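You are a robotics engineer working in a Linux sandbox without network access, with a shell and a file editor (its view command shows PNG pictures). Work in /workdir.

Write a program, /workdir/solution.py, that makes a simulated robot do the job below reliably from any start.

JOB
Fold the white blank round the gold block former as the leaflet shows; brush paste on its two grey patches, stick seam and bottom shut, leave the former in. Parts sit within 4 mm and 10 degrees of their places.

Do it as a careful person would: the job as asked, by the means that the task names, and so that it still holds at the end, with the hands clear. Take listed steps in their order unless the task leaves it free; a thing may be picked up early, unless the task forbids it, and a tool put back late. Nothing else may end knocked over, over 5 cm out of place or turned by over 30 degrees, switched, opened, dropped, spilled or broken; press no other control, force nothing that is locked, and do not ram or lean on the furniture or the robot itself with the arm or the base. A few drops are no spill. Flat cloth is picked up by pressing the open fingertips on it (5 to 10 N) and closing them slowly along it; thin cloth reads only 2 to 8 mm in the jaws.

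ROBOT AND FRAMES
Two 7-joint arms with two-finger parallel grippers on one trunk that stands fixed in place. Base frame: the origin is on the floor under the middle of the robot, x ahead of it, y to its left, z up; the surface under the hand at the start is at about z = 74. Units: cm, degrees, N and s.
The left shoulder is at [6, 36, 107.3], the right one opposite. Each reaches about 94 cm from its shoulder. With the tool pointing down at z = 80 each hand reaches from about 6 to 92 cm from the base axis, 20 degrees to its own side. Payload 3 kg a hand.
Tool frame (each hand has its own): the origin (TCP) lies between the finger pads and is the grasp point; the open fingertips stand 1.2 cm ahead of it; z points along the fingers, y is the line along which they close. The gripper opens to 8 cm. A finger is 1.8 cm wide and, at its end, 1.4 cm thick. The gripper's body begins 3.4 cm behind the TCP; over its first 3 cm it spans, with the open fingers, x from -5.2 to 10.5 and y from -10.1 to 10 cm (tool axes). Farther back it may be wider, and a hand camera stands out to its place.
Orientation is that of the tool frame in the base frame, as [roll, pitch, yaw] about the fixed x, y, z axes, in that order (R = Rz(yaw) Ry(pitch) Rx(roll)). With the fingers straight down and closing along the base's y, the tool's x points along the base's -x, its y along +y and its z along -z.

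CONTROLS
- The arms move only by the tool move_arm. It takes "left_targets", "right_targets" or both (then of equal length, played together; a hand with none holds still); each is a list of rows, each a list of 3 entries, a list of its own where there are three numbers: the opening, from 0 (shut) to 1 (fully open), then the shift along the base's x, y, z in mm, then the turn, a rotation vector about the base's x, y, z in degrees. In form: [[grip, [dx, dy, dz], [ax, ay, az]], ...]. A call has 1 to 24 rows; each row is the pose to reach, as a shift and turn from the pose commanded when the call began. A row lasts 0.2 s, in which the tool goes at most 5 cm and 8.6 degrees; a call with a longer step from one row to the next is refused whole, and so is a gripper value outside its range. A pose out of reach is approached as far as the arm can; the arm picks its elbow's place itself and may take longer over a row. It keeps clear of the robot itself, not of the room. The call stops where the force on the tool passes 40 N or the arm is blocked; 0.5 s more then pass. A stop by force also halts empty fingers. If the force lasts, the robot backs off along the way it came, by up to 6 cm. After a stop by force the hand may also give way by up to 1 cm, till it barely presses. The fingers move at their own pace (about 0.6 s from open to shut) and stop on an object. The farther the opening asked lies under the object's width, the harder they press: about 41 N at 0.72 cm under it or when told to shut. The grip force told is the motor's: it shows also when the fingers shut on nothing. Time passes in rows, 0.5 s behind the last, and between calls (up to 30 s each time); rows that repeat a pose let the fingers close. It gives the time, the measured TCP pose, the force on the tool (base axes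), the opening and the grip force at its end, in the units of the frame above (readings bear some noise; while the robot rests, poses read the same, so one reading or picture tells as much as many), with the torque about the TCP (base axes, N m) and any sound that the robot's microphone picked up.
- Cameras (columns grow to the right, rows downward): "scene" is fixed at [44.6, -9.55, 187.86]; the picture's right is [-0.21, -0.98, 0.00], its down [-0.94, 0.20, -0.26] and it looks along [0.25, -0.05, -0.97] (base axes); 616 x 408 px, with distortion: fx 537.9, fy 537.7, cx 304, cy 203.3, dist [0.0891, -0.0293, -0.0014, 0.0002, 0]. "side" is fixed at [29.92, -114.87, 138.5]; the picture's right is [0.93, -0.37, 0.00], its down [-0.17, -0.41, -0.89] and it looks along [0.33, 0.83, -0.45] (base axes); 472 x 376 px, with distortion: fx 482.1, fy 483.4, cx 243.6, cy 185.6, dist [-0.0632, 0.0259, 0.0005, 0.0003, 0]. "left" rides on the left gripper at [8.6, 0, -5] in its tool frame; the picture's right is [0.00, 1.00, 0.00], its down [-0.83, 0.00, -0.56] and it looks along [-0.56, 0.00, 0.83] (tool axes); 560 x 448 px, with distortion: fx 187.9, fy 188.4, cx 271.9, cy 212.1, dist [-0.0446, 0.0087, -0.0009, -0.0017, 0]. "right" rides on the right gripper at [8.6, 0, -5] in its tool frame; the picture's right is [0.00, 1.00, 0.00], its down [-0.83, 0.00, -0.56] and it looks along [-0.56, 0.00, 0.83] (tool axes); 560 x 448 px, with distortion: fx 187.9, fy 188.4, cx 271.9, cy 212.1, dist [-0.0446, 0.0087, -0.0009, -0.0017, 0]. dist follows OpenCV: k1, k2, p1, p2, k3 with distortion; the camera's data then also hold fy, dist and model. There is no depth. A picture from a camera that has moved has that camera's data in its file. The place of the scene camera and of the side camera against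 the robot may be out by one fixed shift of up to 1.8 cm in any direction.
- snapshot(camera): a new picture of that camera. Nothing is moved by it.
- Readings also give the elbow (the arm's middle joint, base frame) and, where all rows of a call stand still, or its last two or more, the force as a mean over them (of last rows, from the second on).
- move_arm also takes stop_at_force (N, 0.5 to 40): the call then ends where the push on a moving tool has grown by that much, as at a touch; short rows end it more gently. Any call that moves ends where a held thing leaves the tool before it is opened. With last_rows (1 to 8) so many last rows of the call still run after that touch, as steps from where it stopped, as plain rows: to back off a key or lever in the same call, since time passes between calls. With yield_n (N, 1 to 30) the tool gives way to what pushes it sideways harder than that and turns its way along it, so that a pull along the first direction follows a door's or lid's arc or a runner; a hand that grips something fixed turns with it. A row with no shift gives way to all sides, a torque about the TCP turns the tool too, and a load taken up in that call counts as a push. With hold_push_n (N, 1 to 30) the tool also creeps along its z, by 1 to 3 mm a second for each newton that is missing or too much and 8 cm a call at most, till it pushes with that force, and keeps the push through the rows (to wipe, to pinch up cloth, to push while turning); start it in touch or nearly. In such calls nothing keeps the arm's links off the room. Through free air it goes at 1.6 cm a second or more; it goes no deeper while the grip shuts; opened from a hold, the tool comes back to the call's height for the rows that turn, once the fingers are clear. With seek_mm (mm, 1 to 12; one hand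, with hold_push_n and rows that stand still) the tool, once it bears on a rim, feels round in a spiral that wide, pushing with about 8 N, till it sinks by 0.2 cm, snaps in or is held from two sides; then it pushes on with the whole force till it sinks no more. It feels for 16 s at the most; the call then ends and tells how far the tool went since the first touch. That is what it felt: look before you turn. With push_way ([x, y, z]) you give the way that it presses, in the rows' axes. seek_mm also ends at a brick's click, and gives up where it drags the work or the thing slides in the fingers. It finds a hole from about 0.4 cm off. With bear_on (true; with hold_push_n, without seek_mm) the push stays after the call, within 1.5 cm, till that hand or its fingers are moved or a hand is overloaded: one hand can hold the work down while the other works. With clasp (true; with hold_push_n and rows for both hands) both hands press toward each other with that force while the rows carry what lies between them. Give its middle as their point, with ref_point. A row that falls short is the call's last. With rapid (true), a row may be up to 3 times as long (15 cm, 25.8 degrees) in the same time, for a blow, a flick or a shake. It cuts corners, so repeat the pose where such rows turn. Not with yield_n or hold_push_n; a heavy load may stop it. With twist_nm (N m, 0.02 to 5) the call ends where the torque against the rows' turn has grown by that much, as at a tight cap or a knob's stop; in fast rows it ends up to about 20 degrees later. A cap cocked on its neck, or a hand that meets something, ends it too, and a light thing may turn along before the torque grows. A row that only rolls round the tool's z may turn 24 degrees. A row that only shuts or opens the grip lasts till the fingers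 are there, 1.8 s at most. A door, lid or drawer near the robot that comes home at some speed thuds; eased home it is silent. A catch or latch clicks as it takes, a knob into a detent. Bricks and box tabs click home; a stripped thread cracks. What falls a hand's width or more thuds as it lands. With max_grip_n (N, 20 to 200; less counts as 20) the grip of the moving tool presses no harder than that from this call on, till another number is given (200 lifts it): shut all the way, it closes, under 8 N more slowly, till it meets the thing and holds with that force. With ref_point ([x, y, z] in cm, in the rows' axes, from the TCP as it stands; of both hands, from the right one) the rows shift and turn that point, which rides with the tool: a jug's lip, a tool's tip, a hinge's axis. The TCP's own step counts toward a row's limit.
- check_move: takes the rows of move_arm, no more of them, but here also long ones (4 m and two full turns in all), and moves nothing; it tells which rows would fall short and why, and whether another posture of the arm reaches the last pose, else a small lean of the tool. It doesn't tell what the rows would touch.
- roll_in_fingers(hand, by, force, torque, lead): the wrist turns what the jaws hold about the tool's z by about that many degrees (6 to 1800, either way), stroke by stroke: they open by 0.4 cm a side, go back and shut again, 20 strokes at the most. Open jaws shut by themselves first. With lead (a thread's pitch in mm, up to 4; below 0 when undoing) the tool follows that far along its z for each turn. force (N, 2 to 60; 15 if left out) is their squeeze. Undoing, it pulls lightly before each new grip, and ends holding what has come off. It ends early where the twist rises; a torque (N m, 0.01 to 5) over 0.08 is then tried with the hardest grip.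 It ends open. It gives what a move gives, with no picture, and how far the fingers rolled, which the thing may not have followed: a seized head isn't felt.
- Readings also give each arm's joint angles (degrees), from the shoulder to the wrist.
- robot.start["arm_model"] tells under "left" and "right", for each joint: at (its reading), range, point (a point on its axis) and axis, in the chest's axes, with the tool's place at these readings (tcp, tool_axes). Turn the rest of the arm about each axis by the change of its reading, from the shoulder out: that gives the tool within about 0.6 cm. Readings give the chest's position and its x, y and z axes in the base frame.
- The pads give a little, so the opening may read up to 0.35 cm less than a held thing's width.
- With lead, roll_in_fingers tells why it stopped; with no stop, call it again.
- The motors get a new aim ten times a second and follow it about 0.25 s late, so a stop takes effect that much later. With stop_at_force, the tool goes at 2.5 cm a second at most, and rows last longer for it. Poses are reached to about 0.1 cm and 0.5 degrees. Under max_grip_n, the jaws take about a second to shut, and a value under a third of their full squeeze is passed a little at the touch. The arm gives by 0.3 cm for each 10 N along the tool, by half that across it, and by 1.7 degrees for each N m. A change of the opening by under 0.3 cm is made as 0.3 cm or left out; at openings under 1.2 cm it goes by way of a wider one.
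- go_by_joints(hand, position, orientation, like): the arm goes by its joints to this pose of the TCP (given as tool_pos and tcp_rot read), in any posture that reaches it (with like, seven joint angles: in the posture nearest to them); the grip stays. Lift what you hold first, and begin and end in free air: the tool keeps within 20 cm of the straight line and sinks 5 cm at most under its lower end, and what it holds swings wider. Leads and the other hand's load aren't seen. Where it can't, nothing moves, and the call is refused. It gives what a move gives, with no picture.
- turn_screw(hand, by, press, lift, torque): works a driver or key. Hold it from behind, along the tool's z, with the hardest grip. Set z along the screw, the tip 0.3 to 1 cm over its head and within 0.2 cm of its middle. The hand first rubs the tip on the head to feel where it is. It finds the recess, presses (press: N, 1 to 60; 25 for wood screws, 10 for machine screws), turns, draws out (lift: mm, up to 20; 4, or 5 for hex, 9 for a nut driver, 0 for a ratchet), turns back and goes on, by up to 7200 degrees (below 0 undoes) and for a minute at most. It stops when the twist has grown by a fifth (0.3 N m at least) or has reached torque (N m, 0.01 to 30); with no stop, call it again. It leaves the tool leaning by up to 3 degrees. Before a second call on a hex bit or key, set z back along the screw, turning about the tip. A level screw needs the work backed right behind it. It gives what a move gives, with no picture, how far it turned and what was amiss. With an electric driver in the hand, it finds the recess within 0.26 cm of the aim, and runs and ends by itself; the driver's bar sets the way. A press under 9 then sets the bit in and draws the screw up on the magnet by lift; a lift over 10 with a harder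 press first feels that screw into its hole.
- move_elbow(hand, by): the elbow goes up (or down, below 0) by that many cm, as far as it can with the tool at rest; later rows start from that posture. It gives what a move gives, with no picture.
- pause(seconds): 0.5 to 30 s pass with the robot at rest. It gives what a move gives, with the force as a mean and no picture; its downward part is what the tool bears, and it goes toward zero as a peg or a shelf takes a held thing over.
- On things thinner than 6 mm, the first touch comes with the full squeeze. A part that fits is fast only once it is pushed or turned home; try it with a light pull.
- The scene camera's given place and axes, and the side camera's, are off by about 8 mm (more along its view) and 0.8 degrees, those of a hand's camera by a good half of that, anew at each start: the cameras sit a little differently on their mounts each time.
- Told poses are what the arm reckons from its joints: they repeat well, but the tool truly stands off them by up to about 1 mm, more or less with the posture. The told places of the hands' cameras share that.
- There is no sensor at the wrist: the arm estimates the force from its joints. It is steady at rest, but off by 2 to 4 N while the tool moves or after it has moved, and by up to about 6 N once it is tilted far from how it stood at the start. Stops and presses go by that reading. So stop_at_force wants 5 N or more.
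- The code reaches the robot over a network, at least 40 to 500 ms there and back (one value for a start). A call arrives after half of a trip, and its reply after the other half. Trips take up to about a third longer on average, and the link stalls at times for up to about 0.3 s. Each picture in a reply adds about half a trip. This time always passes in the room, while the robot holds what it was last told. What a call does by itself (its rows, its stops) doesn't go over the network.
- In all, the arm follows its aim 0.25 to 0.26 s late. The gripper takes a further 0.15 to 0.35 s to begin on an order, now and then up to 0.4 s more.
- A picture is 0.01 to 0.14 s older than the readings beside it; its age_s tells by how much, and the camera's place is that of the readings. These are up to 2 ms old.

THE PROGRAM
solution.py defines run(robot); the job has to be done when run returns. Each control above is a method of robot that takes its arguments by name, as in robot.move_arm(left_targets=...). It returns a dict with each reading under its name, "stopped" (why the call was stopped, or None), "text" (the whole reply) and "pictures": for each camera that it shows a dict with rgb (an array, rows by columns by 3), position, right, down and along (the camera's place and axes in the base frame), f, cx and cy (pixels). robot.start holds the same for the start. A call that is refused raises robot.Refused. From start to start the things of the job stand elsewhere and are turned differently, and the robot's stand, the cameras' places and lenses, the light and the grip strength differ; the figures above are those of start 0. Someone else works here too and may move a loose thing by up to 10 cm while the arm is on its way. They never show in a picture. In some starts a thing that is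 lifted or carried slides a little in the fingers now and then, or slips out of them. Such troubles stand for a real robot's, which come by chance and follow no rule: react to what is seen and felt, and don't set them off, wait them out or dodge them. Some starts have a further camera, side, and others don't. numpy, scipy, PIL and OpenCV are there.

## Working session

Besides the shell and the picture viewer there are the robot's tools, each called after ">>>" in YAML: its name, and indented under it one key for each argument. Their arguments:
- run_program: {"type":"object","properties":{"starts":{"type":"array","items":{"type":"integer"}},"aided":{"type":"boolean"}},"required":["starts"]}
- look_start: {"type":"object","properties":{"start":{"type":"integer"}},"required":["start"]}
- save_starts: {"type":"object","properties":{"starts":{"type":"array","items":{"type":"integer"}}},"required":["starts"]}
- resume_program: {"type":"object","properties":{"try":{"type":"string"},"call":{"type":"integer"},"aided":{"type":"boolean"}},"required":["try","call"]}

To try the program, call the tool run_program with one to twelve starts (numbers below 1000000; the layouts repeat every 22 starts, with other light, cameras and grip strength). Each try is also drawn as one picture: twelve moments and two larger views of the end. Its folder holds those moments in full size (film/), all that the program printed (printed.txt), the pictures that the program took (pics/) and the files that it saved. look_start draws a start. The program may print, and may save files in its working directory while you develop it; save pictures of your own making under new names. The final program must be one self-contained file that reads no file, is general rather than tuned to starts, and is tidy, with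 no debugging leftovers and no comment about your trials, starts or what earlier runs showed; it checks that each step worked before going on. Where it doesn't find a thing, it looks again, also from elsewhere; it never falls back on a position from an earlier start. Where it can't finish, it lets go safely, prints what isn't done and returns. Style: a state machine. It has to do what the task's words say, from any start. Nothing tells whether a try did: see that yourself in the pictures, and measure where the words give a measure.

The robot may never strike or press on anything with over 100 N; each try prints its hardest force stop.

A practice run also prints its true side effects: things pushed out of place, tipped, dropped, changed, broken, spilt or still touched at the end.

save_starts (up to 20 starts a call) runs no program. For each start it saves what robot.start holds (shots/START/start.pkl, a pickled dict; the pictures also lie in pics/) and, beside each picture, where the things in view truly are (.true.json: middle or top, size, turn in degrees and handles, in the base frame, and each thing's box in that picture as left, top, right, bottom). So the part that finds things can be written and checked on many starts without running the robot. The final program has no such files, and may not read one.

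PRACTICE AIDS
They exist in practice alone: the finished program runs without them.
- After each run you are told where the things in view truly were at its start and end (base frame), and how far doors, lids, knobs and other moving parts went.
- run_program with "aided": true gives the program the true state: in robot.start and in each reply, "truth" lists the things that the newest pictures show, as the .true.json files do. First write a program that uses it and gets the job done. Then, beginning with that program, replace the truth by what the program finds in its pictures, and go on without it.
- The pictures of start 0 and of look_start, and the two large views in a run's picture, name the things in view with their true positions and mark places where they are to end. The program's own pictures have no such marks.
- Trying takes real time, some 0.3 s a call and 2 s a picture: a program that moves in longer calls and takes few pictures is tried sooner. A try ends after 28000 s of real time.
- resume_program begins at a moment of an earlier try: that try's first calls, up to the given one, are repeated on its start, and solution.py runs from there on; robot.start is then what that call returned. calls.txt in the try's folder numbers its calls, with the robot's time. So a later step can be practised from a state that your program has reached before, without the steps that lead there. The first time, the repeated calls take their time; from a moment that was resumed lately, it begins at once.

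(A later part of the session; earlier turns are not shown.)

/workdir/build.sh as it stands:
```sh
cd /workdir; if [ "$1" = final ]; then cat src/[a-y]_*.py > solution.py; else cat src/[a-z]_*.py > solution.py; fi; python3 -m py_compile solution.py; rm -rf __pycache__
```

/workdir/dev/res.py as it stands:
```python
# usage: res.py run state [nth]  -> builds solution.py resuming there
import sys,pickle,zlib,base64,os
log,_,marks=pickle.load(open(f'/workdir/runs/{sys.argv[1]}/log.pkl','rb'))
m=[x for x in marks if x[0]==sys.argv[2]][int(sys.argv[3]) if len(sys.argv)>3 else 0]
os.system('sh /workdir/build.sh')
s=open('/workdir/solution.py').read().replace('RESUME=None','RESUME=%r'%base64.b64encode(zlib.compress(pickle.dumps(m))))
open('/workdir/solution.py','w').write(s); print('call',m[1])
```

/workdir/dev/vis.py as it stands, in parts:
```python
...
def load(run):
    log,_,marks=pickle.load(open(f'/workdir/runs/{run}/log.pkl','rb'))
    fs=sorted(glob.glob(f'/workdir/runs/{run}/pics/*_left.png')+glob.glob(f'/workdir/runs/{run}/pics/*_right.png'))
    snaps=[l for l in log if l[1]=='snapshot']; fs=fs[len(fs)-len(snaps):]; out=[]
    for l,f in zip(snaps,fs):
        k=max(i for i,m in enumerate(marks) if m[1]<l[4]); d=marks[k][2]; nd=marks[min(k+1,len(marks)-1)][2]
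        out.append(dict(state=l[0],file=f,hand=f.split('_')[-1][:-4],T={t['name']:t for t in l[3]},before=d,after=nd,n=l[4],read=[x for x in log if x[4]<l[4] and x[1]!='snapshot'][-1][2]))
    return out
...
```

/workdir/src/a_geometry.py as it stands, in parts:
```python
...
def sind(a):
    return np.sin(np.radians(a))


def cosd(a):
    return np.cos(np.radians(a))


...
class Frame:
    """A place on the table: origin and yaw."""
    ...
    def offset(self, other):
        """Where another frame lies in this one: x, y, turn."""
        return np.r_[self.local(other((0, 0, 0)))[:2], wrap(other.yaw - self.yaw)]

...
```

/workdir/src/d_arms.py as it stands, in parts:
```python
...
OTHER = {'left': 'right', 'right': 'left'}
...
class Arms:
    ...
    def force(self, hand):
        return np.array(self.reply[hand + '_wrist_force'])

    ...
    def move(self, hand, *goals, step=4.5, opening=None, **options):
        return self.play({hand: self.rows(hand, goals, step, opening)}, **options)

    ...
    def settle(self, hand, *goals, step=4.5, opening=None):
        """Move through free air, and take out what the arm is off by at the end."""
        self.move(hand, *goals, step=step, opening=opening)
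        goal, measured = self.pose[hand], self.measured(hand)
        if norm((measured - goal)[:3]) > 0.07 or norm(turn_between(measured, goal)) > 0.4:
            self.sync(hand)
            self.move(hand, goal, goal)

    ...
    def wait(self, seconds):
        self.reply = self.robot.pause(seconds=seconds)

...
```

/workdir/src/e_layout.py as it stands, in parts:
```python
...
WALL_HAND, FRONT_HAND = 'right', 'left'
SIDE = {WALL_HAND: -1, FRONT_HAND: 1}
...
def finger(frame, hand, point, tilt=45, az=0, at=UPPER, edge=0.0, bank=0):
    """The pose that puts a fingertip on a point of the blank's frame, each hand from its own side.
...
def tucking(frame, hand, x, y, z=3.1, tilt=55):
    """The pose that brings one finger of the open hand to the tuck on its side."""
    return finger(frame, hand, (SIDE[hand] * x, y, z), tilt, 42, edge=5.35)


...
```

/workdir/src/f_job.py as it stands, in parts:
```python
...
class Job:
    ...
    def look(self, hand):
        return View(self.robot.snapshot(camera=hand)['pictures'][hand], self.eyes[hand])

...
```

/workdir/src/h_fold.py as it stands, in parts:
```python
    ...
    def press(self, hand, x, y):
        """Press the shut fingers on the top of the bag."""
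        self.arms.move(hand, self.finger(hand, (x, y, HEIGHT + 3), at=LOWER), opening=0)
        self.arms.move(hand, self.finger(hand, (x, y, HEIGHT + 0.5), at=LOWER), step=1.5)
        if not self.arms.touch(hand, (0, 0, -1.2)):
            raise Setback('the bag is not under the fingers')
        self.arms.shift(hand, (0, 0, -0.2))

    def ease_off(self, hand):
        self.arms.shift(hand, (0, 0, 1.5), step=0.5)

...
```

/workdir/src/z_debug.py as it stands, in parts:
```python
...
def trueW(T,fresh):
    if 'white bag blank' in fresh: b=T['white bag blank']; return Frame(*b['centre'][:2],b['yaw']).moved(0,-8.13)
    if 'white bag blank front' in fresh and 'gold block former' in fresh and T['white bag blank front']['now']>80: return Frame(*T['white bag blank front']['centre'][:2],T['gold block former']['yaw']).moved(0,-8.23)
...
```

>>> run_program:
  starts: [22,26,23,1]
  aided: true

```text
start 22: the program ran to its end; ended at 356 s after 179 calls; force stops 0; side effects: bag blank front is still touched; bag blank inner is still touched; picture: runs/037_start22/film.png
truly, at the start (base frame, cm): white bag blank middle [67.2, -24.6, 74.0], turned -131.0 degrees; gold block former middle [81.4, 3.1, 76.6], turned -22.0 degrees; white bag blank inner bottom flap middle [49.8, -29.9, 76.0], turned to 21.5 degrees (shut 90.0, open 0.0); white bag blank right tuck middle [55.2, -24.4, 74.8], turned to 24.0 degrees (shut 90.0, open 0.0); white bag blank front middle [57.1, -36.4, 75.4], turned to 8.1 degrees (shut 90.0, open 0.0); white bag blank outer bottom flap middle [59.7, -18.2, 74.9], turned to 25.5 degrees (shut 90.0, open 0.0); white bag blank right side middle [62.2, -30.6, 74.2], turned to 3.6 degrees (shut 90.0, open 0.0); top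 board middle [65.8, 54.2, 75.1], turned -90.0 degrees; white bag blank left tuck middle [65.2, -12.9, 75.2], turned to 24.0 degrees (shut 90.0, open 0.0); white bag blank left side middle [72.3, -18.9, 74.6], turned to 11.0 degrees (shut 90.0, open 0.0); white bag blank seam flap middle [75.1, -16.2, 75.9], turned to 22.0 degrees (shut 90.0, open 0.0); press bed middle [79.5, 54.2, 83.1], turned -90.0 degrees; press board middle [65.8, 29.2, 74.8], turned -90.0 degrees
truly, at the end (base frame, cm): white bag blank middle [46.6, -10.8, 74.0], turned 91.0 degrees; gold block former middle [43.7, -11.0, 76.7], turned 91.0 degrees; white bag blank seam flap middle [46.2, -14.5, 79.5], turned to 90.5 degrees (shut 90.0, open 0.0); white bag blank right tuck middle [55.2, -7.0, 76.8], turned to 59.0 degrees (shut 90.0, open 0.0); white bag blank inner bottom flap middle [56.1, -10.8, 78.7], turned to 33.8 degrees (shut 90.0, open 0.0); white bag blank front middle [46.6, -10.9, 79.7], turned to 89.1 degrees (shut 90.0, open 0.0); white bag blank left side middle [46.6, -15.9, 76.8], turned to 89.3 degrees (shut 90.0, open 0.0); white bag blank outer bottom flap middle [56.5, -10.6, 74.8], turned to 22.7 degrees (shut 90.0, open 0.0); white bag blank right side middle [46.4, -5.9, 76.9], turned to 91.2 degrees (shut 90.0, open 0.0); white bag blank left tuck middle [55.3, -14.4, 76.8], turned to 58.8 degrees (shut 90.0, open 0.0); press board middle [65.8, 29.2, 74.8], turned -90.0 degrees; blue banded bundle middle [79.5, 21.2, 75.1], turned -90.0 degrees
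truly, parts that move: white bag blank inner bottom flap turns from 90 (shut) to 0 (open) degrees: 21.5 at the start, 21.5 to 33.9 on the way, 33.8 at the end; white bag blank right tuck turns from 90 (shut) to 0 (open) degrees: 24 at the start, 24 to 102 on the way, 59 at the end; white bag blank front turns from 90 (shut) to 0 (open) degrees: 8.1 at the start, 8 to 89.5 on the way, 89.1 at the end; white bag blank outer bottom flap turns from 90 (shut) to 0 (open) degrees: 25.5 at the start, 21.4 to 25.5 on the way, 22.7 at the end; white bag blank right side turns from 90 (shut) to 0 (open) degrees: 3.6 at the start, 2.3 to 91.3 on the way, 91.2 at the end; white bag blank left tuck turns from 90 (shut) to 0 (open) degrees: 24 at the start, 24 to 101.9 on the way, 58.8 at the end; white bag blank left side turns from 90 (shut) to 0 (open) degrees: 11 at the start, 11 to 90.8 on the way, 89.3 at the end; white bag blank seam flap turns from 90 (shut) to 0 (open) degrees: 22 at the start, 22 to 91.1 on the way, 90.5 at the end
   paste [np.float64(1.0), np.float64(0.88)]
   check ('left', 'seam') 54
fold_wall t=225 err[-0.1   0.06  0.04] FinW[ 0.04 10.33 -1.  ] f=8 ls=51 obf=23 rs=2 sf=53
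   check ('right', 'front', 'left', 'seam') 90
press_seam t=284 err[ 0.1  -0.09  0.04] FinW[ 0.04 10.33  0.  ] f=89 ls=90 rs=91 sf=90
   check ('right_tuck', 'left_tuck') 70
fold_tucks t=345 err[-0.01 -0.29  0.04] FinW[-0.05 11.03  0.  ] lt=59 rt=59
   TEXT 179 ['left hand out of reach, approached as far as the arm can: row 9 (row 9: joint 5, 6 at its end (1 is at the shoulder); short by 0.3 cm and 
fold_inner: the move ended early: it fell short

start 26: the program ran to its end; ended at 383 s after 209 calls; force stops 1, the hardest at 54 N; side effects: block former is still touched; picture: runs/037_start26/film.png
truly, at the start (base frame, cm): white bag blank middle [74.0, -14.8, 74.0], turned -110.0 degrees; gold block former middle [87.0, 7.8, 76.6], turned 93.0 degrees; white bag blank inner bottom flap middle [59.7, -26.0, 76.0], turned to 21.5 degrees (shut 90.0, open 0.0); press board middle [70.8, 34.2, 74.8], turned -90.0 degrees; white bag blank right tuck middle [62.7, -18.9, 74.8], turned to 24.0 degrees (shut 90.0, open 0.0); white bag blank front middle [68.8, -29.3, 75.4], turned to 8.1 degrees (shut 90.0, open 0.0); blue banded bundle middle [84.5, 26.2, 75.1], turned -90.0 degrees; white bag blank right side middle [71.5, -22.2, 74.2], turned to 3.6 degrees (shut 90.0, open 0.0); white bag blank outer bottom flap middle [64.7, -11.5, 74.9], turned to 25.5 degrees (shut 90.0, open 0.0); red banded bundle middle [84.5, 34.2, 75.1], turned -90.0 degrees; paste pot brush middle [75.1, -49.6, 80.8], turned -74.0 degrees; white bag blank left tuck middle [67.8, -4.5, 75.2], turned to 24.0 degrees (shut 90.0, open 0.0); white bag blank seam flap middle [78.3, -4.0, 75.9], turned to 22.0 degrees (shut 90.0, open 0.0); green banded bundle middle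 [84.5, 42.2, 75.1], turned -90.0 degrees; paste pot middle [75.1, -49.6, 77.1], turned -74.0 degrees; wing nut middle [94.6, 23.9, 76.0], turned 0.0 degrees
truly, at the end (base frame, cm): white bag blank middle [47.5, -6.2, 77.8], turned 87.0 degrees; gold block former middle [43.5, -6.1, 79.1], turned 88.0 degrees; white bag blank outer bottom flap middle [56.0, -6.6, 82.7], turned to 24.0 degrees (shut 90.0, open 0.0); white bag blank left tuck middle [53.8, -10.2, 84.0], turned to 62.8 degrees (shut 90.0, open 0.0); white bag blank inner bottom flap middle [53.9, -6.7, 85.7], turned to 45.9 degrees (shut 90.0, open 0.0); white bag blank right tuck middle [54.1, -3.0, 83.9], turned to 68.7 degrees (shut 90.0, open 0.0); white bag blank left side middle [45.9, -11.2, 80.2], turned to 89.2 degrees (shut 90.0, open 0.0); white bag blank front middle [45.0, -6.2, 82.9], turned to 88.6 degrees (shut 90.0, open 0.0); white bag blank seam flap middle [44.5, -9.8, 82.6], turned to 90.8 degrees (shut 90.0, open 0.0); white bag blank right side middle [46.4, -1.2, 80.3], turned to 91.6 degrees (shut 90.0, open 0.0); paste pot middle [75.1, -49.6, 77.1], turned -74.0 degrees; paste pot brush middle [75.2, -49.6, 80.8], turned -76.0 degrees
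truly, parts that move: white bag blank inner bottom flap turns from 90 (shut) to 0 (open) degrees: 21.5 at the start, 21.5 to 81.5 on the way, 45.9 at the end; white bag blank right tuck turns from 90 (shut) to 0 (open) degrees: 24 at the start, 24 to 118.5 on the way, 68.7 at the end; white bag blank front turns from 90 (shut) to 0 (open) degrees: 8.1 at the start, 8.1 to 89.8 on the way, 88.6 at the end; white bag blank right side turns from 90 (shut) to 0 (open) degrees: 3.6 at the start, 2.5 to 91.6 on the way, 91.6 at the end; white bag blank outer bottom flap turns from 90 (shut) to 0 (open) degrees: 25.5 at the start, 19.7 to 65.5 on the way, 24 at the end; white bag blank left tuck turns from 90 (shut) to 0 (open) degrees: 24 at the start, 24 to 108.5 on the way, 62.8 at the end; white bag blank seam flap turns from 90 (shut) to 0 (open) degrees: 22 at the start, 22 to 91.6 on the way, 90.8 at the end; white bag blank left side turns from 90 (shut) to 0 (open) degrees: 11 at the start, 11 to 90.3 on the way, 89.2 at the end
   paste [np.float64(1.0), np.float64(0.84)]
   check ('left', 'seam') 54
fold_wall t=232 err[-0.18  0.09  0.1 ] FinW[ 0.   10.53  0.  ] f=8 ls=51 obf=23 rs=2 sf=53
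   check ('right', 'front', 'left', 'seam') 90
press_seam t=289 err[ 0.05 -0.02 -0.52] FinW[ 0.   10.53  0.  ] f=89 ls=90 rs=91 sf=90
   check ('right_tuck', 'left_tuck') 70
fold_tucks t=348 err[ 0.29 -0.02  0.48] FinW[ 0.02 12.73  0.  ] lt=63 rt=69
   check ('inner',) 78
fold_inner t=366 err[ 0.29 -0.02  0.48] FinW[ 0.02 12.73  0.  ] ibf=81 lt=85 rt=84
   TEXT 209 ['stopped in row 4 (left hand): the force on the tool passed its limit at 54 N (the readings are from after the stop); the commanded pose is
press_bottom: the move ended early: stopped in row 4 (left hand): the force on the tool passed its limit at 54 N (the readings are from after the stop); the commanded pose is now the measured one

start 23: the program ran to its end; ended at 376 s after 179 calls; force stops 0; side effects: none; picture: runs/037_start23/film.png
truly, at the start (base frame, cm): white bag blank middle [60.0, -7.2, 74.0], turned 97.0 degrees; gold block former middle [48.8, 24.0, 76.6], turned 59.0 degrees; paste pot brush middle [53.1, -34.7, 80.8], turned -69.0 degrees; paste pot middle [53.1, -34.7, 77.1], turned -69.0 degrees; white bag blank seam flap middle [60.9, -18.7, 75.9], turned to 22.0 degrees (shut 90.0, open 0.0); blue banded bundle middle [64.5, 41.2, 75.1], turned -90.0 degrees; white bag blank inner bottom flap middle [67.6, 9.3, 76.0], turned to 21.5 degrees (shut 90.0, open 0.0); wing nut middle [74.6, 38.9, 76.0], turned 0.0 degrees; white bag blank front middle [58.0, 8.2, 75.4], turned to 8.1 degrees (shut 90.0, open 0.0); white bag blank left side middle [60.8, -14.8, 74.6], turned to 11.0 degrees (shut 90.0, open 0.0); wing nut middle [74.6, 45.9, 76.0], turned 0.0 degrees; red banded bundle middle [64.5, 49.2, 75.1], turned -90.0 degrees; white bag blank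 left tuck middle [70.0, -13.6, 75.2], turned to 24.0 degrees (shut 90.0, open 0.0); white bag blank right tuck middle [68.2, 1.6, 74.8], turned to 24.0 degrees (shut 90.0, open 0.0); press board middle [50.8, 49.2, 74.8], turned -90.0 degrees; white bag blank right side middle [58.9, 0.6, 74.2], turned to 3.6 degrees (shut 90.0, open 0.0)
truly, at the end (base frame, cm): white bag blank middle [42.4, -1.0, 74.0], turned 90.0 degrees; gold block former middle [40.2, -1.0, 76.7], turned 90.0 degrees; paste pot brush middle [53.0, -34.7, 80.8], turned -70.0 degrees; press board middle [50.8, 49.2, 74.8], turned -90.0 degrees; paste pot middle [53.1, -34.7, 77.1], turned -69.0 degrees; red banded bundle middle [64.5, 49.2, 75.1], turned -90.0 degrees
truly, parts that move: white bag blank seam flap turns from 90 (shut) to 0 (open) degrees: 22 at the start, 22 to 91.1 on the way, 86.3 at the end; white bag blank inner bottom flap turns from 90 (shut) to 0 (open) degrees: 21.5 at the start, 21.5 to 89.6 on the way, 89.4 at the end; white bag blank front turns from 90 (shut) to 0 (open) degrees: 8.1 at the start, 8 to 88.4 on the way, 88.1 at the end; white bag blank left side turns from 90 (shut) to 0 (open) degrees: 11 at the start, 11 to 90.8 on the way, 90.1 at the end; white bag blank left tuck turns from 90 (shut) to 0 (open) degrees: 24 at the start, 24 to 102 on the way, 89 at the end; white bag blank right tuck turns from 90 (shut) to 0 (open) degrees: 24 at the start, 24 to 102 on the way, 89 at the end; white bag blank right side turns from 90 (shut) to 0 (open) degrees: 3.6 at the start, 2 to 91.4 on the way, 90.8 at the end; white bag blank outer bottom flap turns from 90 (shut) to 0 (open) degrees: 25.5 at the start, 17.5 to 90.4 on the way, 90 at the end
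   paste [np.float64(1.0), np.float64(0.88)]
   check ('left', 'seam') 54
fold_wall t=173 err[0.08 0.02 1.5 ] FinW[-0.04 10.33  0.  ] f=8 ls=51 obf=23 rs=2 sf=53
   check ('right', 'front', 'left', 'seam') 90
press_seam t=235 err[-0.06 -0.04 -0.15] FinW[-0.1  10.33  0.  ] f=88 ls=90 rs=91 sf=86
   check ('right_tuck', 'left_tuck') 70
fold_tucks t=302 err[ 0.04 -0.34 -0.15] FinW[-0.   11.03  0.  ] lt=59 rt=59
   check ('inner',) 82
fold_inner t=320 err[-0.06 -0.34 -0.15] FinW[-0.1  11.03  0.  ] ibf=74 lt=80 rt=81
   push 20.89
   check ('outer',) 90
   home [-0.03  0.11 -0.08]
inspect t=376 err[-0.15  0.01 -0.29] FinW[-0.   10.33  0.  ]

start 1: the program ran to its end; ended at 342 s after 180 calls; force stops 0; side effects: none; picture: runs/037_start1/film.png
truly, at the start (base frame, cm): white bag blank middle [60.0, -7.2, 74.0], turned 97.0 degrees; gold block former middle [48.8, 24.0, 76.6], turned 59.0 degrees; paste pot brush middle [53.1, -34.7, 80.8], turned -69.0 degrees; paste pot middle [53.1, -34.7, 77.1], turned -69.0 degrees; white bag blank seam flap middle [60.9, -18.7, 75.9], turned to 22.0 degrees (shut 90.0, open 0.0); white bag blank left side middle [60.8, -14.8, 74.6], turned to 11.0 degrees (shut 90.0, open 0.0); white bag blank front middle [58.0, 8.2, 75.4], turned to 8.1 degrees (shut 90.0, open 0.0); blue banded bundle middle [64.5, 41.2, 75.1], turned -90.0 degrees; white bag blank left tuck middle [70.0, -13.6, 75.2], turned to 24.0 degrees (shut 90.0, open 0.0); white bag blank inner bottom flap middle [67.6, 9.3, 76.0], turned to 21.5 degrees (shut 90.0, open 0.0); wing nut middle [74.6, 38.9, 76.0], turned 0.0 degrees; press board middle [50.8, 49.2, 74.8], turned -90.0 degrees; white bag blank outer bottom flap middle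 [69.7, -6.0, 74.9], turned to 25.5 degrees (shut 90.0, open 0.0); red banded bundle middle [64.5, 49.2, 75.1], turned -90.0 degrees; medium former middle [74.2, -57.5, 94.9], turned -90.0 degrees; white bag blank right side middle [58.9, 0.6, 74.2], turned to 3.6 degrees (shut 90.0, open 0.0)
truly, at the end (base frame, cm): white bag blank middle [42.3, 0.1, 74.0], turned 88.0 degrees; gold block former middle [40.1, 0.2, 76.7], turned 88.0 degrees; paste pot brush middle [53.2, -34.7, 80.8], turned -70.0 degrees; press board middle [50.8, 49.2, 74.8], turned -90.0 degrees; paste pot middle [53.1, -34.7, 77.1], turned -69.0 degrees; red banded bundle middle [64.5, 49.2, 75.1], turned -90.0 degrees
truly, parts that move: white bag blank seam flap turns from 90 (shut) to 0 (open) degrees: 22 at the start, 22 to 92 on the way, 89.5 at the end; white bag blank left side turns from 90 (shut) to 0 (open) degrees: 11 at the start, 11 to 90.4 on the way, 90.4 at the end; white bag blank front turns from 90 (shut) to 0 (open) degrees: 8.1 at the start, 8 to 90.2 on the way, 90.1 at the end; white bag blank left tuck turns from 90 (shut) to 0 (open) degrees: 24 at the start, 24 to 105.6 on the way, 89.1 at the end; white bag blank inner bottom flap turns from 90 (shut) to 0 (open) degrees: 21.5 at the start, 21.5 to 89.6 on the way, 89.6 at the end; white bag blank outer bottom flap turns from 90 (shut) to 0 (open) degrees: 25.5 at the start, 19.3 to 90.4 on the way, 90.4 at the end; white bag blank right side turns from 90 (shut) to 0 (open) degrees: 3.6 at the start, 2.4 to 91.4 on the way, 90.1 at the end; white bag blank right tuck turns from 90 (shut) to 0 (open) degrees: 24 at the start, 24 to 113.3 on the way, 89.1 at the end
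   paste [np.float64(0.96), np.float64(0.84)]
   check ('left', 'seam') 54
fold_wall t=155 err[-0.15 -0.04  1.03] FinW[-0.04 10.43  0.  ] f=8 ls=51 obf=23 rs=2 sf=54
   check ('right', 'front', 'left', 'seam') 90
press_seam t=212 err[-0.06 -0.22 -0.38] FinW[-0.04 10.43  0.  ] f=90 ls=90 rs=91 sf=90
   check ('right_tuck', 'left_tuck') 66
fold_tucks t=274 err[ 0.08 -0.22  0.62] FinW[-0.04 12.23  0.  ] lt=61 rt=65
   check ('inner',) 82
fold_inner t=291 err[ 0.08 -0.22  0.62] FinW[-0.05 12.33  0.  ] ibf=78 lt=83 rt=83
   push 21.09
   check ('outer',) 90
   home [ 0.    0.09 -0.16]
inspect t=342 err[-0.03 -0.13  0.22] FinW[ 0.02 10.33  0.  ]
```

```bash
cd /workdir && cat > dev/lg.py <<'E'
import sys,pickle,numpy as np
np.set_printoptions(precision=1,suppress=True,linewidth=220)
log,_,marks=pickle.load(open(f'/workdir/runs/{sys.argv[1]}/log.pkl','rb'))
for st,k,r,T,n in log:
    if st in sys.argv[2].split(',') and 'time' in r:
        o='%d %s %.0f '%(n,k[:4],r['time'])
        for h in ('left','right'):
            if len(sys.argv)>3 and h not in sys.argv[3]: continue
            o+='| %s %s '%(np.array(r[h+'_tool_pos']),np.array(r[h+'_wrist_force']))
            if len(sys.argv)>3: o+=str(np.array(r[h+'_joint angles']).round().astype(int))
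        print(o,(r.get('stopped') or '')[:20])
E
python3 dev/lg.py 037_start26 fold_tucks; python3 dev/lg.py 037_start22 fold_tucks,fold_inner left | tail -14; python3 -c "
import pickle
l,m,_=pickle.load(open('/workdir/runs/037_start22/log.pkl','rb')); print(m['left']['range'])"
```

```text
163 move 291 | [48.9  7.6 87.2] [ 1.5 -0.6 -0.2] | [ 63.8 -13.3  82.1] [ 0.9 -1.9  1.2]  
164 move 292 | [45.1 -2.3 84.1] [0.7 0.4 0.1] | [ 63.8 -13.3  82.1] [ 1.8 -2.  -1.4]  
165 move 293 | [45.1 -2.3 81.6] [ 1.9  0.8 -0.3] | [ 63.8 -13.3  82.1] [ 1.6 -2.  -1.3]  
166 move 295 | [45.1 -2.3 81.2] [1.1 1.2 0.4] | [ 63.8 -13.3  82.1] [ 1.7 -2.  -1.3]  stopped in row 7 (le
167 move 296 | [45.1 -2.3 81.2] [0.3 1.  4.8] | [ 63.8 -13.3  82.1] [ 1.6 -2.  -1.3]  
168 move 298 | [45.1 -2.3 81.2] [-0.6  1.1  5.6] | [63.9 -9.3 77.2] [ 1.5 -1.3  0.1]  
169 move 298 | [45.1 -2.3 81.2] [0.5 1.  4.8] | [63.8 -9.3 77. ] [ 0.3 -1.3  0.2]  
170 move 302 | [45.  -2.4 81.2] [-1.1  1.   5.4] | [61.1 -6.7 77.1] [ 2.9 -2.  -1.7]  
171 paus 309 | [45.1 -2.4 81.2] [-0.5  1.   5. ] | [61.1 -6.7 77.1] [ 3.  -2.3 -1.5]  
172 move 311 | [45.1 -2.4 81.2] [-0.4  1.2  5.2] | [ 64.5 -10.3  77.1] [ 0.  -1.6 -0.3]  
173 move 312 | [45.1 -2.4 81.2] [-0.2  0.7  4.8] | [ 63.9 -15.2  84.2] [ 1.9 -2.5 -2.2]  
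174 move 314 | [45.  -2.3 82.5] [ 2.1 -0.9 -1.4] | [ 64.  -15.2  84.2] [ 2.  -2.6 -1.5]  
175 move 315 | [45.2  7.9 86.3] [ 1.4 -0.6  0.5] | [ 64.  -15.2  84.2] [ 1.8 -2.1 -0.9]  
176 move 317 | [45.1  7.9 86.2] [2.6 0.2 0.2] | [ 46.9 -19.1  86.2] [ 0.3 -2.1 -0.7]  
177 move 319 | [63.8  1.9 81.9] [1.1 0.9 0. ] | [ 46.9 -19.1  86.2] [ 0.1 -1.4 -1.3]  
178 move 321 | [63.8  1.9 81.9] [ 2.2  0.8 -0.5] | [45.  -8.8 84.1] [ 1.1 -0.4 -0.7]  
179 move 322 | [63.8  1.9 81.9] [ 1.5  1.4 -0.1] | [45.  -8.8 81.6] [ 0.9 -0.1  0.3]  
180 move 323 | [63.8  1.9 81.9] [1.6 1.6 0. ] | [45.  -8.8 81.2] [ 0.9 -1.3  1. ]  stopped in row 6 (ri
181 move 324 | [63.8  1.9 81.9] [ 1.7  1.6 -0.2] | [45.  -8.7 81.2] [ 0.2 -1.3  7.2]  
182 move 326 | [63.8 -2.2 77. ] [2.3 2.7 0.4] | [45.  -8.8 81.2] [ 0.4 -1.4  6.8]  
183 move 327 | [63.9 -2.1 77.1] [2.  2.2 0. ] | [45.  -8.8 81.2] [ 0.3 -1.4  7.3]  
184 move 330 | [61.1 -4.7 77. ] [ 3.1 -0.5 -0.7] | [45.  -8.7 81.2] [ 0.3 -1.2  7.1]  
185 paus 337 | [61.2 -4.7 77. ] [ 2.7 -0.6 -0.4] | [45.  -8.7 81.2] [ 0.5 -0.9  7.2]  
186 move 339 | [64.6 -1.1 77.1] [ 1.  -1.4 -1. ] | [45.  -8.8 81.2] [ 0.4 -1.5  7.2]  
187 move 341 | [64.2  3.8 84.2] [ 3.1 -1.  -0.3] | [45.  -8.8 81.2] [ 2.  -1.3  6.6]  
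188 move 344 | [60.2  6.6 84.1] [ 2.1 -1.6  0.3] | [45.  -8.8 81.2] [ 2.5 -0.6  6.3]  
189 move 346 | [59.2  7.3 84. ] [ 1.8 -0.1  1.6] | [45.  -8.7 81.2] [1.7 0.2 6.4]  
190 move 347 | [59.2  5.3 78. ] [0.4 0.  2. ] | [45.  -8.8 81.2] [ 0.8 -0.3  6.7]  
192 move 348 | [59.1  5.3 85.9] [ 1.7 -0.9  0.1] | [45.  -8.8 81.2] [ 1.3 -0.4  5.9]  
165 move 322 | [61.7 -7.  77. ] [1.6 2.5 2.1] [15 66 16 68 39 71 52] 
166 move 326 | [59.2 -9.5 77. ] [ 5.3  1.6 -1.1] [17 64 18 73 41 67 52] 
167 paus 333 | [59.2 -9.5 77. ] [ 4.9  1.7 -0.8] [17 64 18 73 41 67 52] 
168 move 335 | [62.5 -6.  77. ] [0.1 0.3 0.9] [14 66 16 67 39 72 52] 
169 move 337 | [61.8 -0.9 84.2] [ 2.   1.  -0.9] [13 48 13 86 36 67 52] 
170 move 340 | [57.9  1.7 84. ] [ 2.1  0.4 -0.4] [ 21  36  14 103 -16  52 -15] 
171 move 342 | [56.8  2.4 83.9] [ 0.2 -0.2  0.1] [ 12  32  22 114 -18  38 -44] 
172 move 343 | [56.9  0.4 77.9] [0.6 2.4 0.1] [ 16  40  18 109 -22  34 -40] 
174 move 345 | [56.8  0.4 86. ] [-2.  1.  1.] [ 14  31  22 111 -17  41 -43] 
175 move 348 | [54.5 -0.6 85.2] [-0.1 -1.5  0.3] [  19   29   11  118 -108    4  -63] 
176 move 351 | [53.2 -7.6 82.4] [3.  0.9 0.9] [  -4   70   41   81 -146  -32 -103] 
177 move 352 | [53.4 -7.7 81.5] [ 2.  -0.7  1. ] [  -6   75   48   76 -163  -33  -90] 
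178 move 353 | [53.4 -7.7 81.6] [ 1.6 -0.8  1.3] [  -6   75   48   76 -163  -33  -90] 
179 move 356 | [52.8 -7.8 80.7] [2.6 1.4 0.8] [  -6   76   48   77 -162  -33  -90] 
[[-164.0, 164.0], [-99.0, 99.0], [-164.0, 164.0], [6.0, 174.0], [-164.0, 164.0], [-33.0, 179.0], [-209.0, 119.0]]
```

```bash
cd /workdir && python3 dev/lg.py 037_start26 press_bottom; python3 dev/lg.py 037_start22 fold_front,press_seam left; ls runs/037_start26/film runs/037_start26/pics | tail -22 | tr '\n' ' '
```

```text
205 move 374 | [53.5 -1.9 81.1] [ 2.1 -0.2 -0.6] | [ 57.1 -10.7  77.2] [ 3.4 -1.8 -1.1]  
206 move 376 | [53.5  3.1 86.1] [ 2.1 -0.6 -1. ] | [ 57.1 -10.7  77.2] [ 3.6 -1.6 -1.2]  
207 move 380 | [37.4  0.9 87.7] [ 3.1 -0.8  2.4] | [ 57.1 -10.7  77.2] [ 2.1 -0.6  0.3]  
208 move 381 | [31.6 -5.5 84. ] [ 0.8 -0.9  2.1] | [ 57.1 -10.7  77.2] [ 1.5  0.  -0.6]  
209 move 383 | [32.7 -5.5 78.6] [-2.8  0.6  4.6] | [ 57.1 -10.8  77.3] [ 1.2  0.7 -0.9]  stopped in row 4 (le
121 move 229 | [49.2 -4.5 77.7] [ 0.5  0.3 -0.3] [ 18  38  22 119  96  23  34] 
122 move 231 | [48.9 13.5 82.3] [ 0.5 -0.4  1.4] [  4  20  15 139  84  38  32] 
123 move 232 | [48.9 13.  75.7] [ 1.3 -1.2  0.4] [  4  31  15 134  90  35  23] 
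124 move 234 | [48.9 13.1 75.7] [ 1.8 -1.3 -0.1] [  4  31  15 134  90  35  23] 
125 move 239 | [49.1  0.7 86.2] [1.  0.9 0.3] [ 13  21  22 131  85  29  46] 
126 move 242 | [49.3 -8.9 86.2] [0.8 1.9 1.5] [ 21  29  24 120  84  21  54] 
127 move 246 | [ 49.4 -14.   81.2] [-1.7  2.9 11.7] [ 25  41  25 109  86  16  50] 
128 paus 255 | [ 49.4 -14.   81.2] [-0.9  2.6 11.4] [ 25  41  25 109  86  16  50] 
129 move 258 | [ 49.4 -14.   81.2] [-0.1  2.  10.9] [ 25  41  25 109  86  16  50] 
130 move 259 | [ 49.4 -14.1  82.4] [ 1.1  0.5 -0.3] [ 26  39  25 110  84  16  53] 
131 move 260 | [ 45.4 -14.2  84.1] [0.4 1.4 0.1] [ 25  34  28 115  91  14  49] 
132 move 261 | [ 45.4 -14.2  81.5] [-0.2 -1.2  0.3] [ 25  38  28 113  95  14  44] 
133 move 263 | [ 45.4 -14.2  81.2] [ 0.7 -1.1  0.6] [ 26  39  28 113  95  14  43] stopped in row 7 (le
134 move 264 | [ 45.4 -14.2  81.2] [ 0.1 -0.6  4.4] [ 25  39  28 113  95  14  43] 
135 paus 268 | [ 45.4 -14.2  81.2] [ 0.3 -0.8  4.4] [ 25  39  28 113  95  14  43] 
136 move 270 | [ 45.5 -14.2  82.5] [ 0.7 -0.9 -0.7] [ 25  37  28 114  93  14  46] 
137 move 271 | [ 41.5 -14.2  84.1] [ 2.5 -0.2  1.7] [ 26  32  31 118 104  12  39] 
138 move 272 | [ 41.4 -14.2  81.6] [-0.3  0.5  1.5] [ 27  36  30 116 107  13  33] 
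139 move 274 | [ 41.4 -14.2  81.2] [-0.4  0.3  1.5] [ 27  36  29 116 108  13  33] stopped in row 8 (le
140 move 275 | [ 41.4 -14.3  81.2] [-0.6  0.3  5.5] [ 27  37  29 116 108  13  32] 
141 paus 279 | [ 41.4 -14.3  81.2] [-0.4  0.2  5.4] [ 27  37  29 116 108  13  32] 
142 move 281 | [ 41.4 -14.3  82.5] [1.3 1.2 0.7] [ 26  35  30 117 106  12  35] 
143 move 282 | [46.5  2.5 87.2] [ 1.2 -0.8  0.7] [ 10  16  25 137  88  29  43] 
144 move 284 | [46.6  2.4 87.2] [ 0.4  0.3 -1.1] [ 10  16  25 137  88  29  43] 
129_right.json 129_right.png 132_right.json 132_right.png 136_right.json 136_right.png 142_right.json 142_right.png 146_right.json 146_right.png 150_right.json 150_right.png 153_right.json 153_right.png 166_right.json 166_right.png 194_right.json 194_right.png 227_left.json 227_left.png 238_right.json 238_right.png 
```

View /workdir/runs/037_start26/film.png

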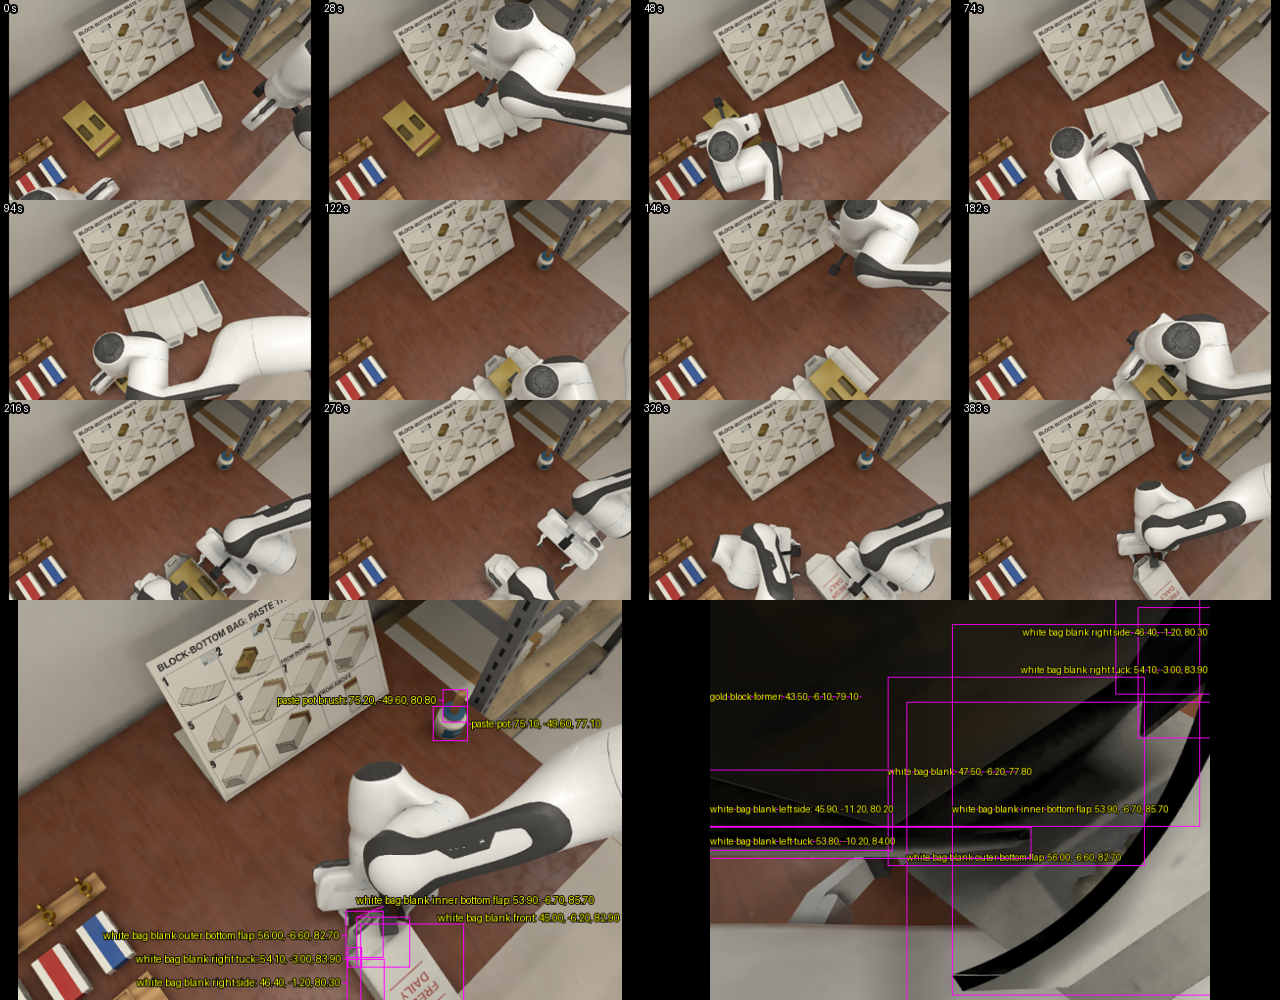

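```bash
cd /workdir && cat > src/x_test.py <<'E'

    def show(self, tag, hand):
        self.robot.fresh = set(); self.look(hand); self.look(OTHER[hand]); T = {k: self.robot.T[k] for k in self.robot.fresh | {'gold block former'}}; W = trueW(T, self.robot.fresh)
        F = Frame(*T['gold block former']['centre'][:2], T['gold block former']['yaw'])
        print(tag, angles({k: t for k, t in T.items() if 'tuck' in k}), W and W.offset(self.blank.frame)[:2], self.blank.frame.offset(F)[1].round(2), self.arms.force(hand))

    def fold_tucks(self):
        arms, frame = self.arms, self.blank.frame
        angles = np.linspace(20, 105 + 8 * self.visits['fold_tucks'], 13)
        for hand in (WALL_HAND, FRONT_HAND):
            other = OTHER[hand]
            arms.move(hand, self.finger(hand, (SIDE[hand] * 14, 6, 12)), tucking(frame, hand, 10, -1.8, 8), opening=8)
            self.press(other, SIDE[other] * 3, 12)
            arms.settle(hand, tucking(frame, hand, 6, -1.8), step=1.5)
            self.show('before', hand)
            arms.move(hand, *[tucking(frame, hand, 5 - 1.7 * sind(a), 0.26 - 1.7 * cosd(a)) for a in angles], step=0.5)
            self.show('in', hand)
            arms.wait(6)
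            self.show('held', hand)
            arms.move(hand, tucking(frame, hand, 3.8, -1.5), tucking(frame, hand, 7, -2.5), step=1)
            self.show('out', hand)
            arms.move(hand, tucking(frame, hand, 12, -2, 10, 45), step=2)
            if hand == WALL_HAND:
                self.ease_off(other)
                arms.move(other, self.finger(other, (12, 12, 12)))
                arms.move(hand, self.finger(hand, (-12, 10, 12)))
E
python3 dev/res.py 037_start1 fold_tucks
```

```text
call 117
```

>>> resume_program:
  try: "037_start1"
  call: 117
  aided: true

```text
start 1: the program ran to its end; ended at 271 s after 41 calls; force stops 0; side effects: bag blank front is still touched; picture: runs/038_start1/film.png
truly, at the start (base frame, cm): white bag blank middle [60.0, -7.2, 74.0], turned 97.0 degrees; gold block former middle [48.8, 24.0, 76.6], turned 59.0 degrees; paste pot brush middle [53.1, -34.7, 80.8], turned -69.0 degrees; paste pot middle [53.1, -34.7, 77.1], turned -69.0 degrees; white bag blank seam flap middle [60.9, -18.7, 75.9], turned to 22.0 degrees (shut 90.0, open 0.0); white bag blank left side middle [60.8, -14.8, 74.6], turned to 11.0 degrees (shut 90.0, open 0.0); white bag blank front middle [58.0, 8.2, 75.4], turned to 8.1 degrees (shut 90.0, open 0.0); blue banded bundle middle [64.5, 41.2, 75.1], turned -90.0 degrees; white bag blank left tuck middle [70.0, -13.6, 75.2], turned to 24.0 degrees (shut 90.0, open 0.0); white bag blank inner bottom flap middle [67.6, 9.3, 76.0], turned to 21.5 degrees (shut 90.0, open 0.0); wing nut middle [74.6, 38.9, 76.0], turned 0.0 degrees; press board middle [50.8, 49.2, 74.8], turned -90.0 degrees; white bag blank outer bottom flap middle [69.7, -6.0, 74.9], turned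 to 25.5 degrees (shut 90.0, open 0.0); red banded bundle middle [64.5, 49.2, 75.1], turned -90.0 degrees; medium former middle [74.2, -57.5, 94.9], turned -90.0 degrees; white bag blank right side middle [58.9, 0.6, 74.2], turned to 3.6 degrees (shut 90.0, open 0.0)
truly, at the end (base frame, cm): white bag blank middle [41.9, 0.2, 74.0], turned 88.0 degrees; gold block former middle [37.9, 0.4, 76.7], turned 88.0 degrees; white bag blank seam flap middle [41.3, -3.3, 79.5], turned to 88.7 degrees (shut 90.0, open 0.0); white bag blank front middle [41.8, 0.3, 79.7], turned to 90.9 degrees (shut 90.0, open 0.0); white bag blank left side middle [41.5, -4.8, 76.8], turned to 91.2 degrees (shut 90.0, open 0.0); white bag blank right side middle [41.9, 5.2, 76.9], turned to 89.3 degrees (shut 90.0, open 0.0); white bag blank right tuck middle [50.5, 3.6, 76.8], turned to 62.5 degrees (shut 90.0, open 0.0); white bag blank inner bottom flap middle [51.5, -0.1, 79.0], turned to 21.5 degrees (shut 90.0, open 0.0); white bag blank left tuck middle [50.3, -3.8, 76.8], turned to 61.6 degrees (shut 90.0, open 0.0); white bag blank outer bottom flap middle [51.7, -0.2, 74.8], turned to 22.7 degrees (shut 90.0, open 0.0); leaflet middle [84.5, -0.9, 87.3], turned -85.0 degrees; blue banded bundle middle [64.5, 41.2, 75.1], turned -90.0 degrees; paste pot brush middle [53.2, -34.7, 80.8], turned -70.0 degrees; wing nut middle [74.6, 38.9, 76.0], turned 0.0 degrees; paste pot middle [53.1, -34.7, 77.1], turned -69.0 degrees; wing nut middle [74.6, 45.9, 76.0], turned 0.0 degrees
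truly, parts that move: white bag blank seam flap turns from 90 (shut) to 0 (open) degrees: 22 at the start, 22 to 92 on the way, 88.7 at the end; white bag blank left side turns from 90 (shut) to 0 (open) degrees: 11 at the start, 11 to 91.2 on the way, 91.2 at the end; white bag blank front turns from 90 (shut) to 0 (open) degrees: 8.1 at the start, 8 to 91 on the way, 90.9 at the end; white bag blank left tuck turns from 90 (shut) to 0 (open) degrees: 24 at the start, 24 to 106.5 on the way, 61.6 at the end; white bag blank inner bottom flap turns from 90 (shut) to 0 (open) degrees: 21.5 at the start, 21.5 to 21.5 on the way, 21.5 at the end; white bag blank outer bottom flap turns from 90 (shut) to 0 (open) degrees: 25.5 at the start, 19.3 to 25.5 on the way, 22.7 at the end; white bag blank right side turns from 90 (shut) to 0 (open) degrees: 3.6 at the start, 2.4 to 91.4 on the way, 89.3 at the end; white bag blank right tuck turns from 90 (shut) to 0 (open) degrees: 24 at the start, 24 to 108 on the way, 62.5 at the end
before lt=24 rt=24 [-0.06 -0.22] 10.65 [0.9 0.7 1.4]
in lt=106 rt=24 [ 0.08 -0.32] 12.35 [1.3 1.8 1.7]
held lt=106 rt=24 [ 0.08 -0.22] 12.35 [1.5 1.4 1.3]
out lt=62 rt=24 [ 0.08 -0.22] 12.35 [1.1 2.3 0.8]
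before lt=62 rt=24 [ 0.08 -0.22] 12.36 [-0.7 -1.7  1.9]
in lt=62 rt=108 [ 0.08 -0.22] 12.36 [ 2.5  0.2 -0.1]
held lt=62 rt=108 [ 0.08 -0.22] 12.36 [2.5 0.2 0.3]
out lt=62 rt=62 [ 0.08 -0.22] 12.36 [-0.4 -3.1  0.8]
fold_tucks t=270 err[ 0.08 -0.22  0.62] FinW[ 0.06 12.13  0.  ] lt=62 rt=62
```

```bash
cd /workdir && python3 - <<'E'
s=open('src/x_test.py').read()
a=s.index("            arms.move(hand, *[tucking(frame, hand, 5 - 1.7"); 
s=s[:a]+"""            for a0, a1, n in ((20, 85, 9), (88, 94, 3), (96, 100, 3), (102, 106, 3), (108, 113, 3)):
                arms.move(hand, *[tucking(frame, hand, 5 - 1.7 * sind(a), 0.26 - 1.7 * cosd(a)) for a in np.linspace(a0, a1, n)], step=0.5)
                self.show('in %d' % a1, hand); print('      ', arms.force(other))
            return
"""
open('src/x_test.py','w').write(s)
E
python3 dev/res.py 037_start1 fold_tucks
```

```text
call 117
```

>>> resume_program:
  try: "037_start1"
  call: 117
  aided: true

```text
start 1: the program ran to its end; ended at 233 s after 24 calls; force stops 0; side effects: bag blank tuck left is still touched; bag blank front is still touched; picture: runs/039_start1/film.png
truly, at the start (base frame, cm): white bag blank middle [60.0, -7.2, 74.0], turned 97.0 degrees; gold block former middle [48.8, 24.0, 76.6], turned 59.0 degrees; paste pot brush middle [53.1, -34.7, 80.8], turned -69.0 degrees; paste pot middle [53.1, -34.7, 77.1], turned -69.0 degrees; white bag blank seam flap middle [60.9, -18.7, 75.9], turned to 22.0 degrees (shut 90.0, open 0.0); white bag blank left side middle [60.8, -14.8, 74.6], turned to 11.0 degrees (shut 90.0, open 0.0); white bag blank front middle [58.0, 8.2, 75.4], turned to 8.1 degrees (shut 90.0, open 0.0); blue banded bundle middle [64.5, 41.2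, 75.1], turned -90.0 degrees; white bag blank left tuck middle [70.0, -13.6, 75.2], turned to 24.0 degrees (shut 90.0, open 0.0); white bag blank inner bottom flap middle [67.6, 9.3, 76.0], turned to 21.5 degrees (shut 90.0, open 0.0); wing nut middle [74.6, 38.9, 76.0], turned 0.0 degrees; press board middle [50.8, 49.2, 74.8], turned -90.0 degrees; white bag blank outer bottom flap middle [69.7, -6.0, 74.9], turned to 25.5 degrees (shut 90.0, open 0.0); red banded bundle middle [64.5, 49.2, 75.1], turned -90.0 degrees; medium former middle [74.2, -57.5, 94.9], turned -90.0 degrees; white bag blank right side middle [58.9, 0.6, 74.2], turned to 3.6 degrees (shut 90.0, open 0.0)
truly, at the end (base frame, cm): gold block former middle [37.9, 0.3, 76.7], turned 88.0 degrees; white bag blank inner bottom flap middle [51.6, -0.1, 79.0], turned to 21.5 degrees (shut 90.0, open 0.0); white bag blank outer bottom flap middle [51.8, 0.0, 74.8], turned to 22.7 degrees (shut 90.0, open 0.0); white bag blank front middle [41.8, 0.2, 79.7], turned to 89.8 degrees (shut 90.0, open 0.0); white bag blank left tuck middle [49.2, -3.5, 76.8], turned to 107.9 degrees (shut 90.0, open 0.0); white bag blank right side middle [41.9, 5.2, 76.9], turned to 90.5 degrees (shut 90.0, open 0.0); white bag blank right tuck middle [51.2, 4.4, 76.8], turned to 24.0 degrees (shut 90.0, open 0.0); white bag blank seam flap middle [41.3, -3.4, 79.5], turned to 89.9 degrees (shut 90.0, open 0.0); white bag blank left side middle [41.6, -4.8, 76.8], turned to 90.0 degrees (shut 90.0, open 0.0); leaflet middle [84.5, -0.9, 87.3], turned -85.0 degrees; paste pot middle [53.1, -34.7, 77.1], turned -69.0 degrees; paste pot brush middle [53.2, -34.7, 80.8], turned -70.0 degrees; blue banded bundle middle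 [64.5, 41.2, 75.1], turned -90.0 degrees; wing nut middle [74.6, 38.9, 76.0], turned 0.0 degrees
truly, parts that move: white bag blank seam flap turns from 90 (shut) to 0 (open) degrees: 22 at the start, 22 to 90.1 on the way, 89.9 at the end; white bag blank left side turns from 90 (shut) to 0 (open) degrees: 11 at the start, 11 to 90.3 on the way, 90 at the end; white bag blank front turns from 90 (shut) to 0 (open) degrees: 8.1 at the start, 8.1 to 90 on the way, 89.8 at the end; white bag blank left tuck turns from 90 (shut) to 0 (open) degrees: 24 at the start, 24 to 107.9 on the way, 107.9 at the end; white bag blank inner bottom flap turns from 90 (shut) to 0 (open) degrees: 21.5 at the start, 21.5 to 21.5 on the way, 21.5 at the end; white bag blank outer bottom flap turns from 90 (shut) to 0 (open) degrees: 25.5 at the start, 22.7 to 25.5 on the way, 22.7 at the end; white bag blank right side turns from 90 (shut) to 0 (open) degrees: 3.6 at the start, 3.6 to 90.7 on the way, 90.5 at the end; white bag blank right tuck turns from 90 (shut) to 0 (open) degrees: 24 at the start, 24 to 24 on the way, 24 at the end
before lt=24 rt=24 [-0.06 -0.22] 10.65 [1.  1.6 2.3]
in 85 lt=81 rt=24 [-0.16 -0.12] 10.65 [1.9 1.4 1.2]
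       [ 1.4 -3.   5.9]
in 94 lt=91 rt=24 [-0.16 -0.12] 10.65 [2.2 2.1 0.9]
       [ 1.5 -2.9  5.9]
in 100 lt=93 rt=24 [-0.16 -0.22] 10.65 [4.1 1.1 0.5]
       [ 0.1 -1.7  7. ]
in 106 lt=103 rt=24 [ 0.08 -0.22] 12.35 [2.6 1.7 1.4]
       [ 0.1 -2.3  6.7]
in 113 lt=108 rt=24 [ 0.08 -0.22] 12.35 [2.4 2.  1.7]
       [ 0.1 -2.7  6.4]
fold_tucks t=233 err[ 0.08 -0.22  0.62] FinW[-0.04 12.13  0.  ] lt=108 rt=24
```

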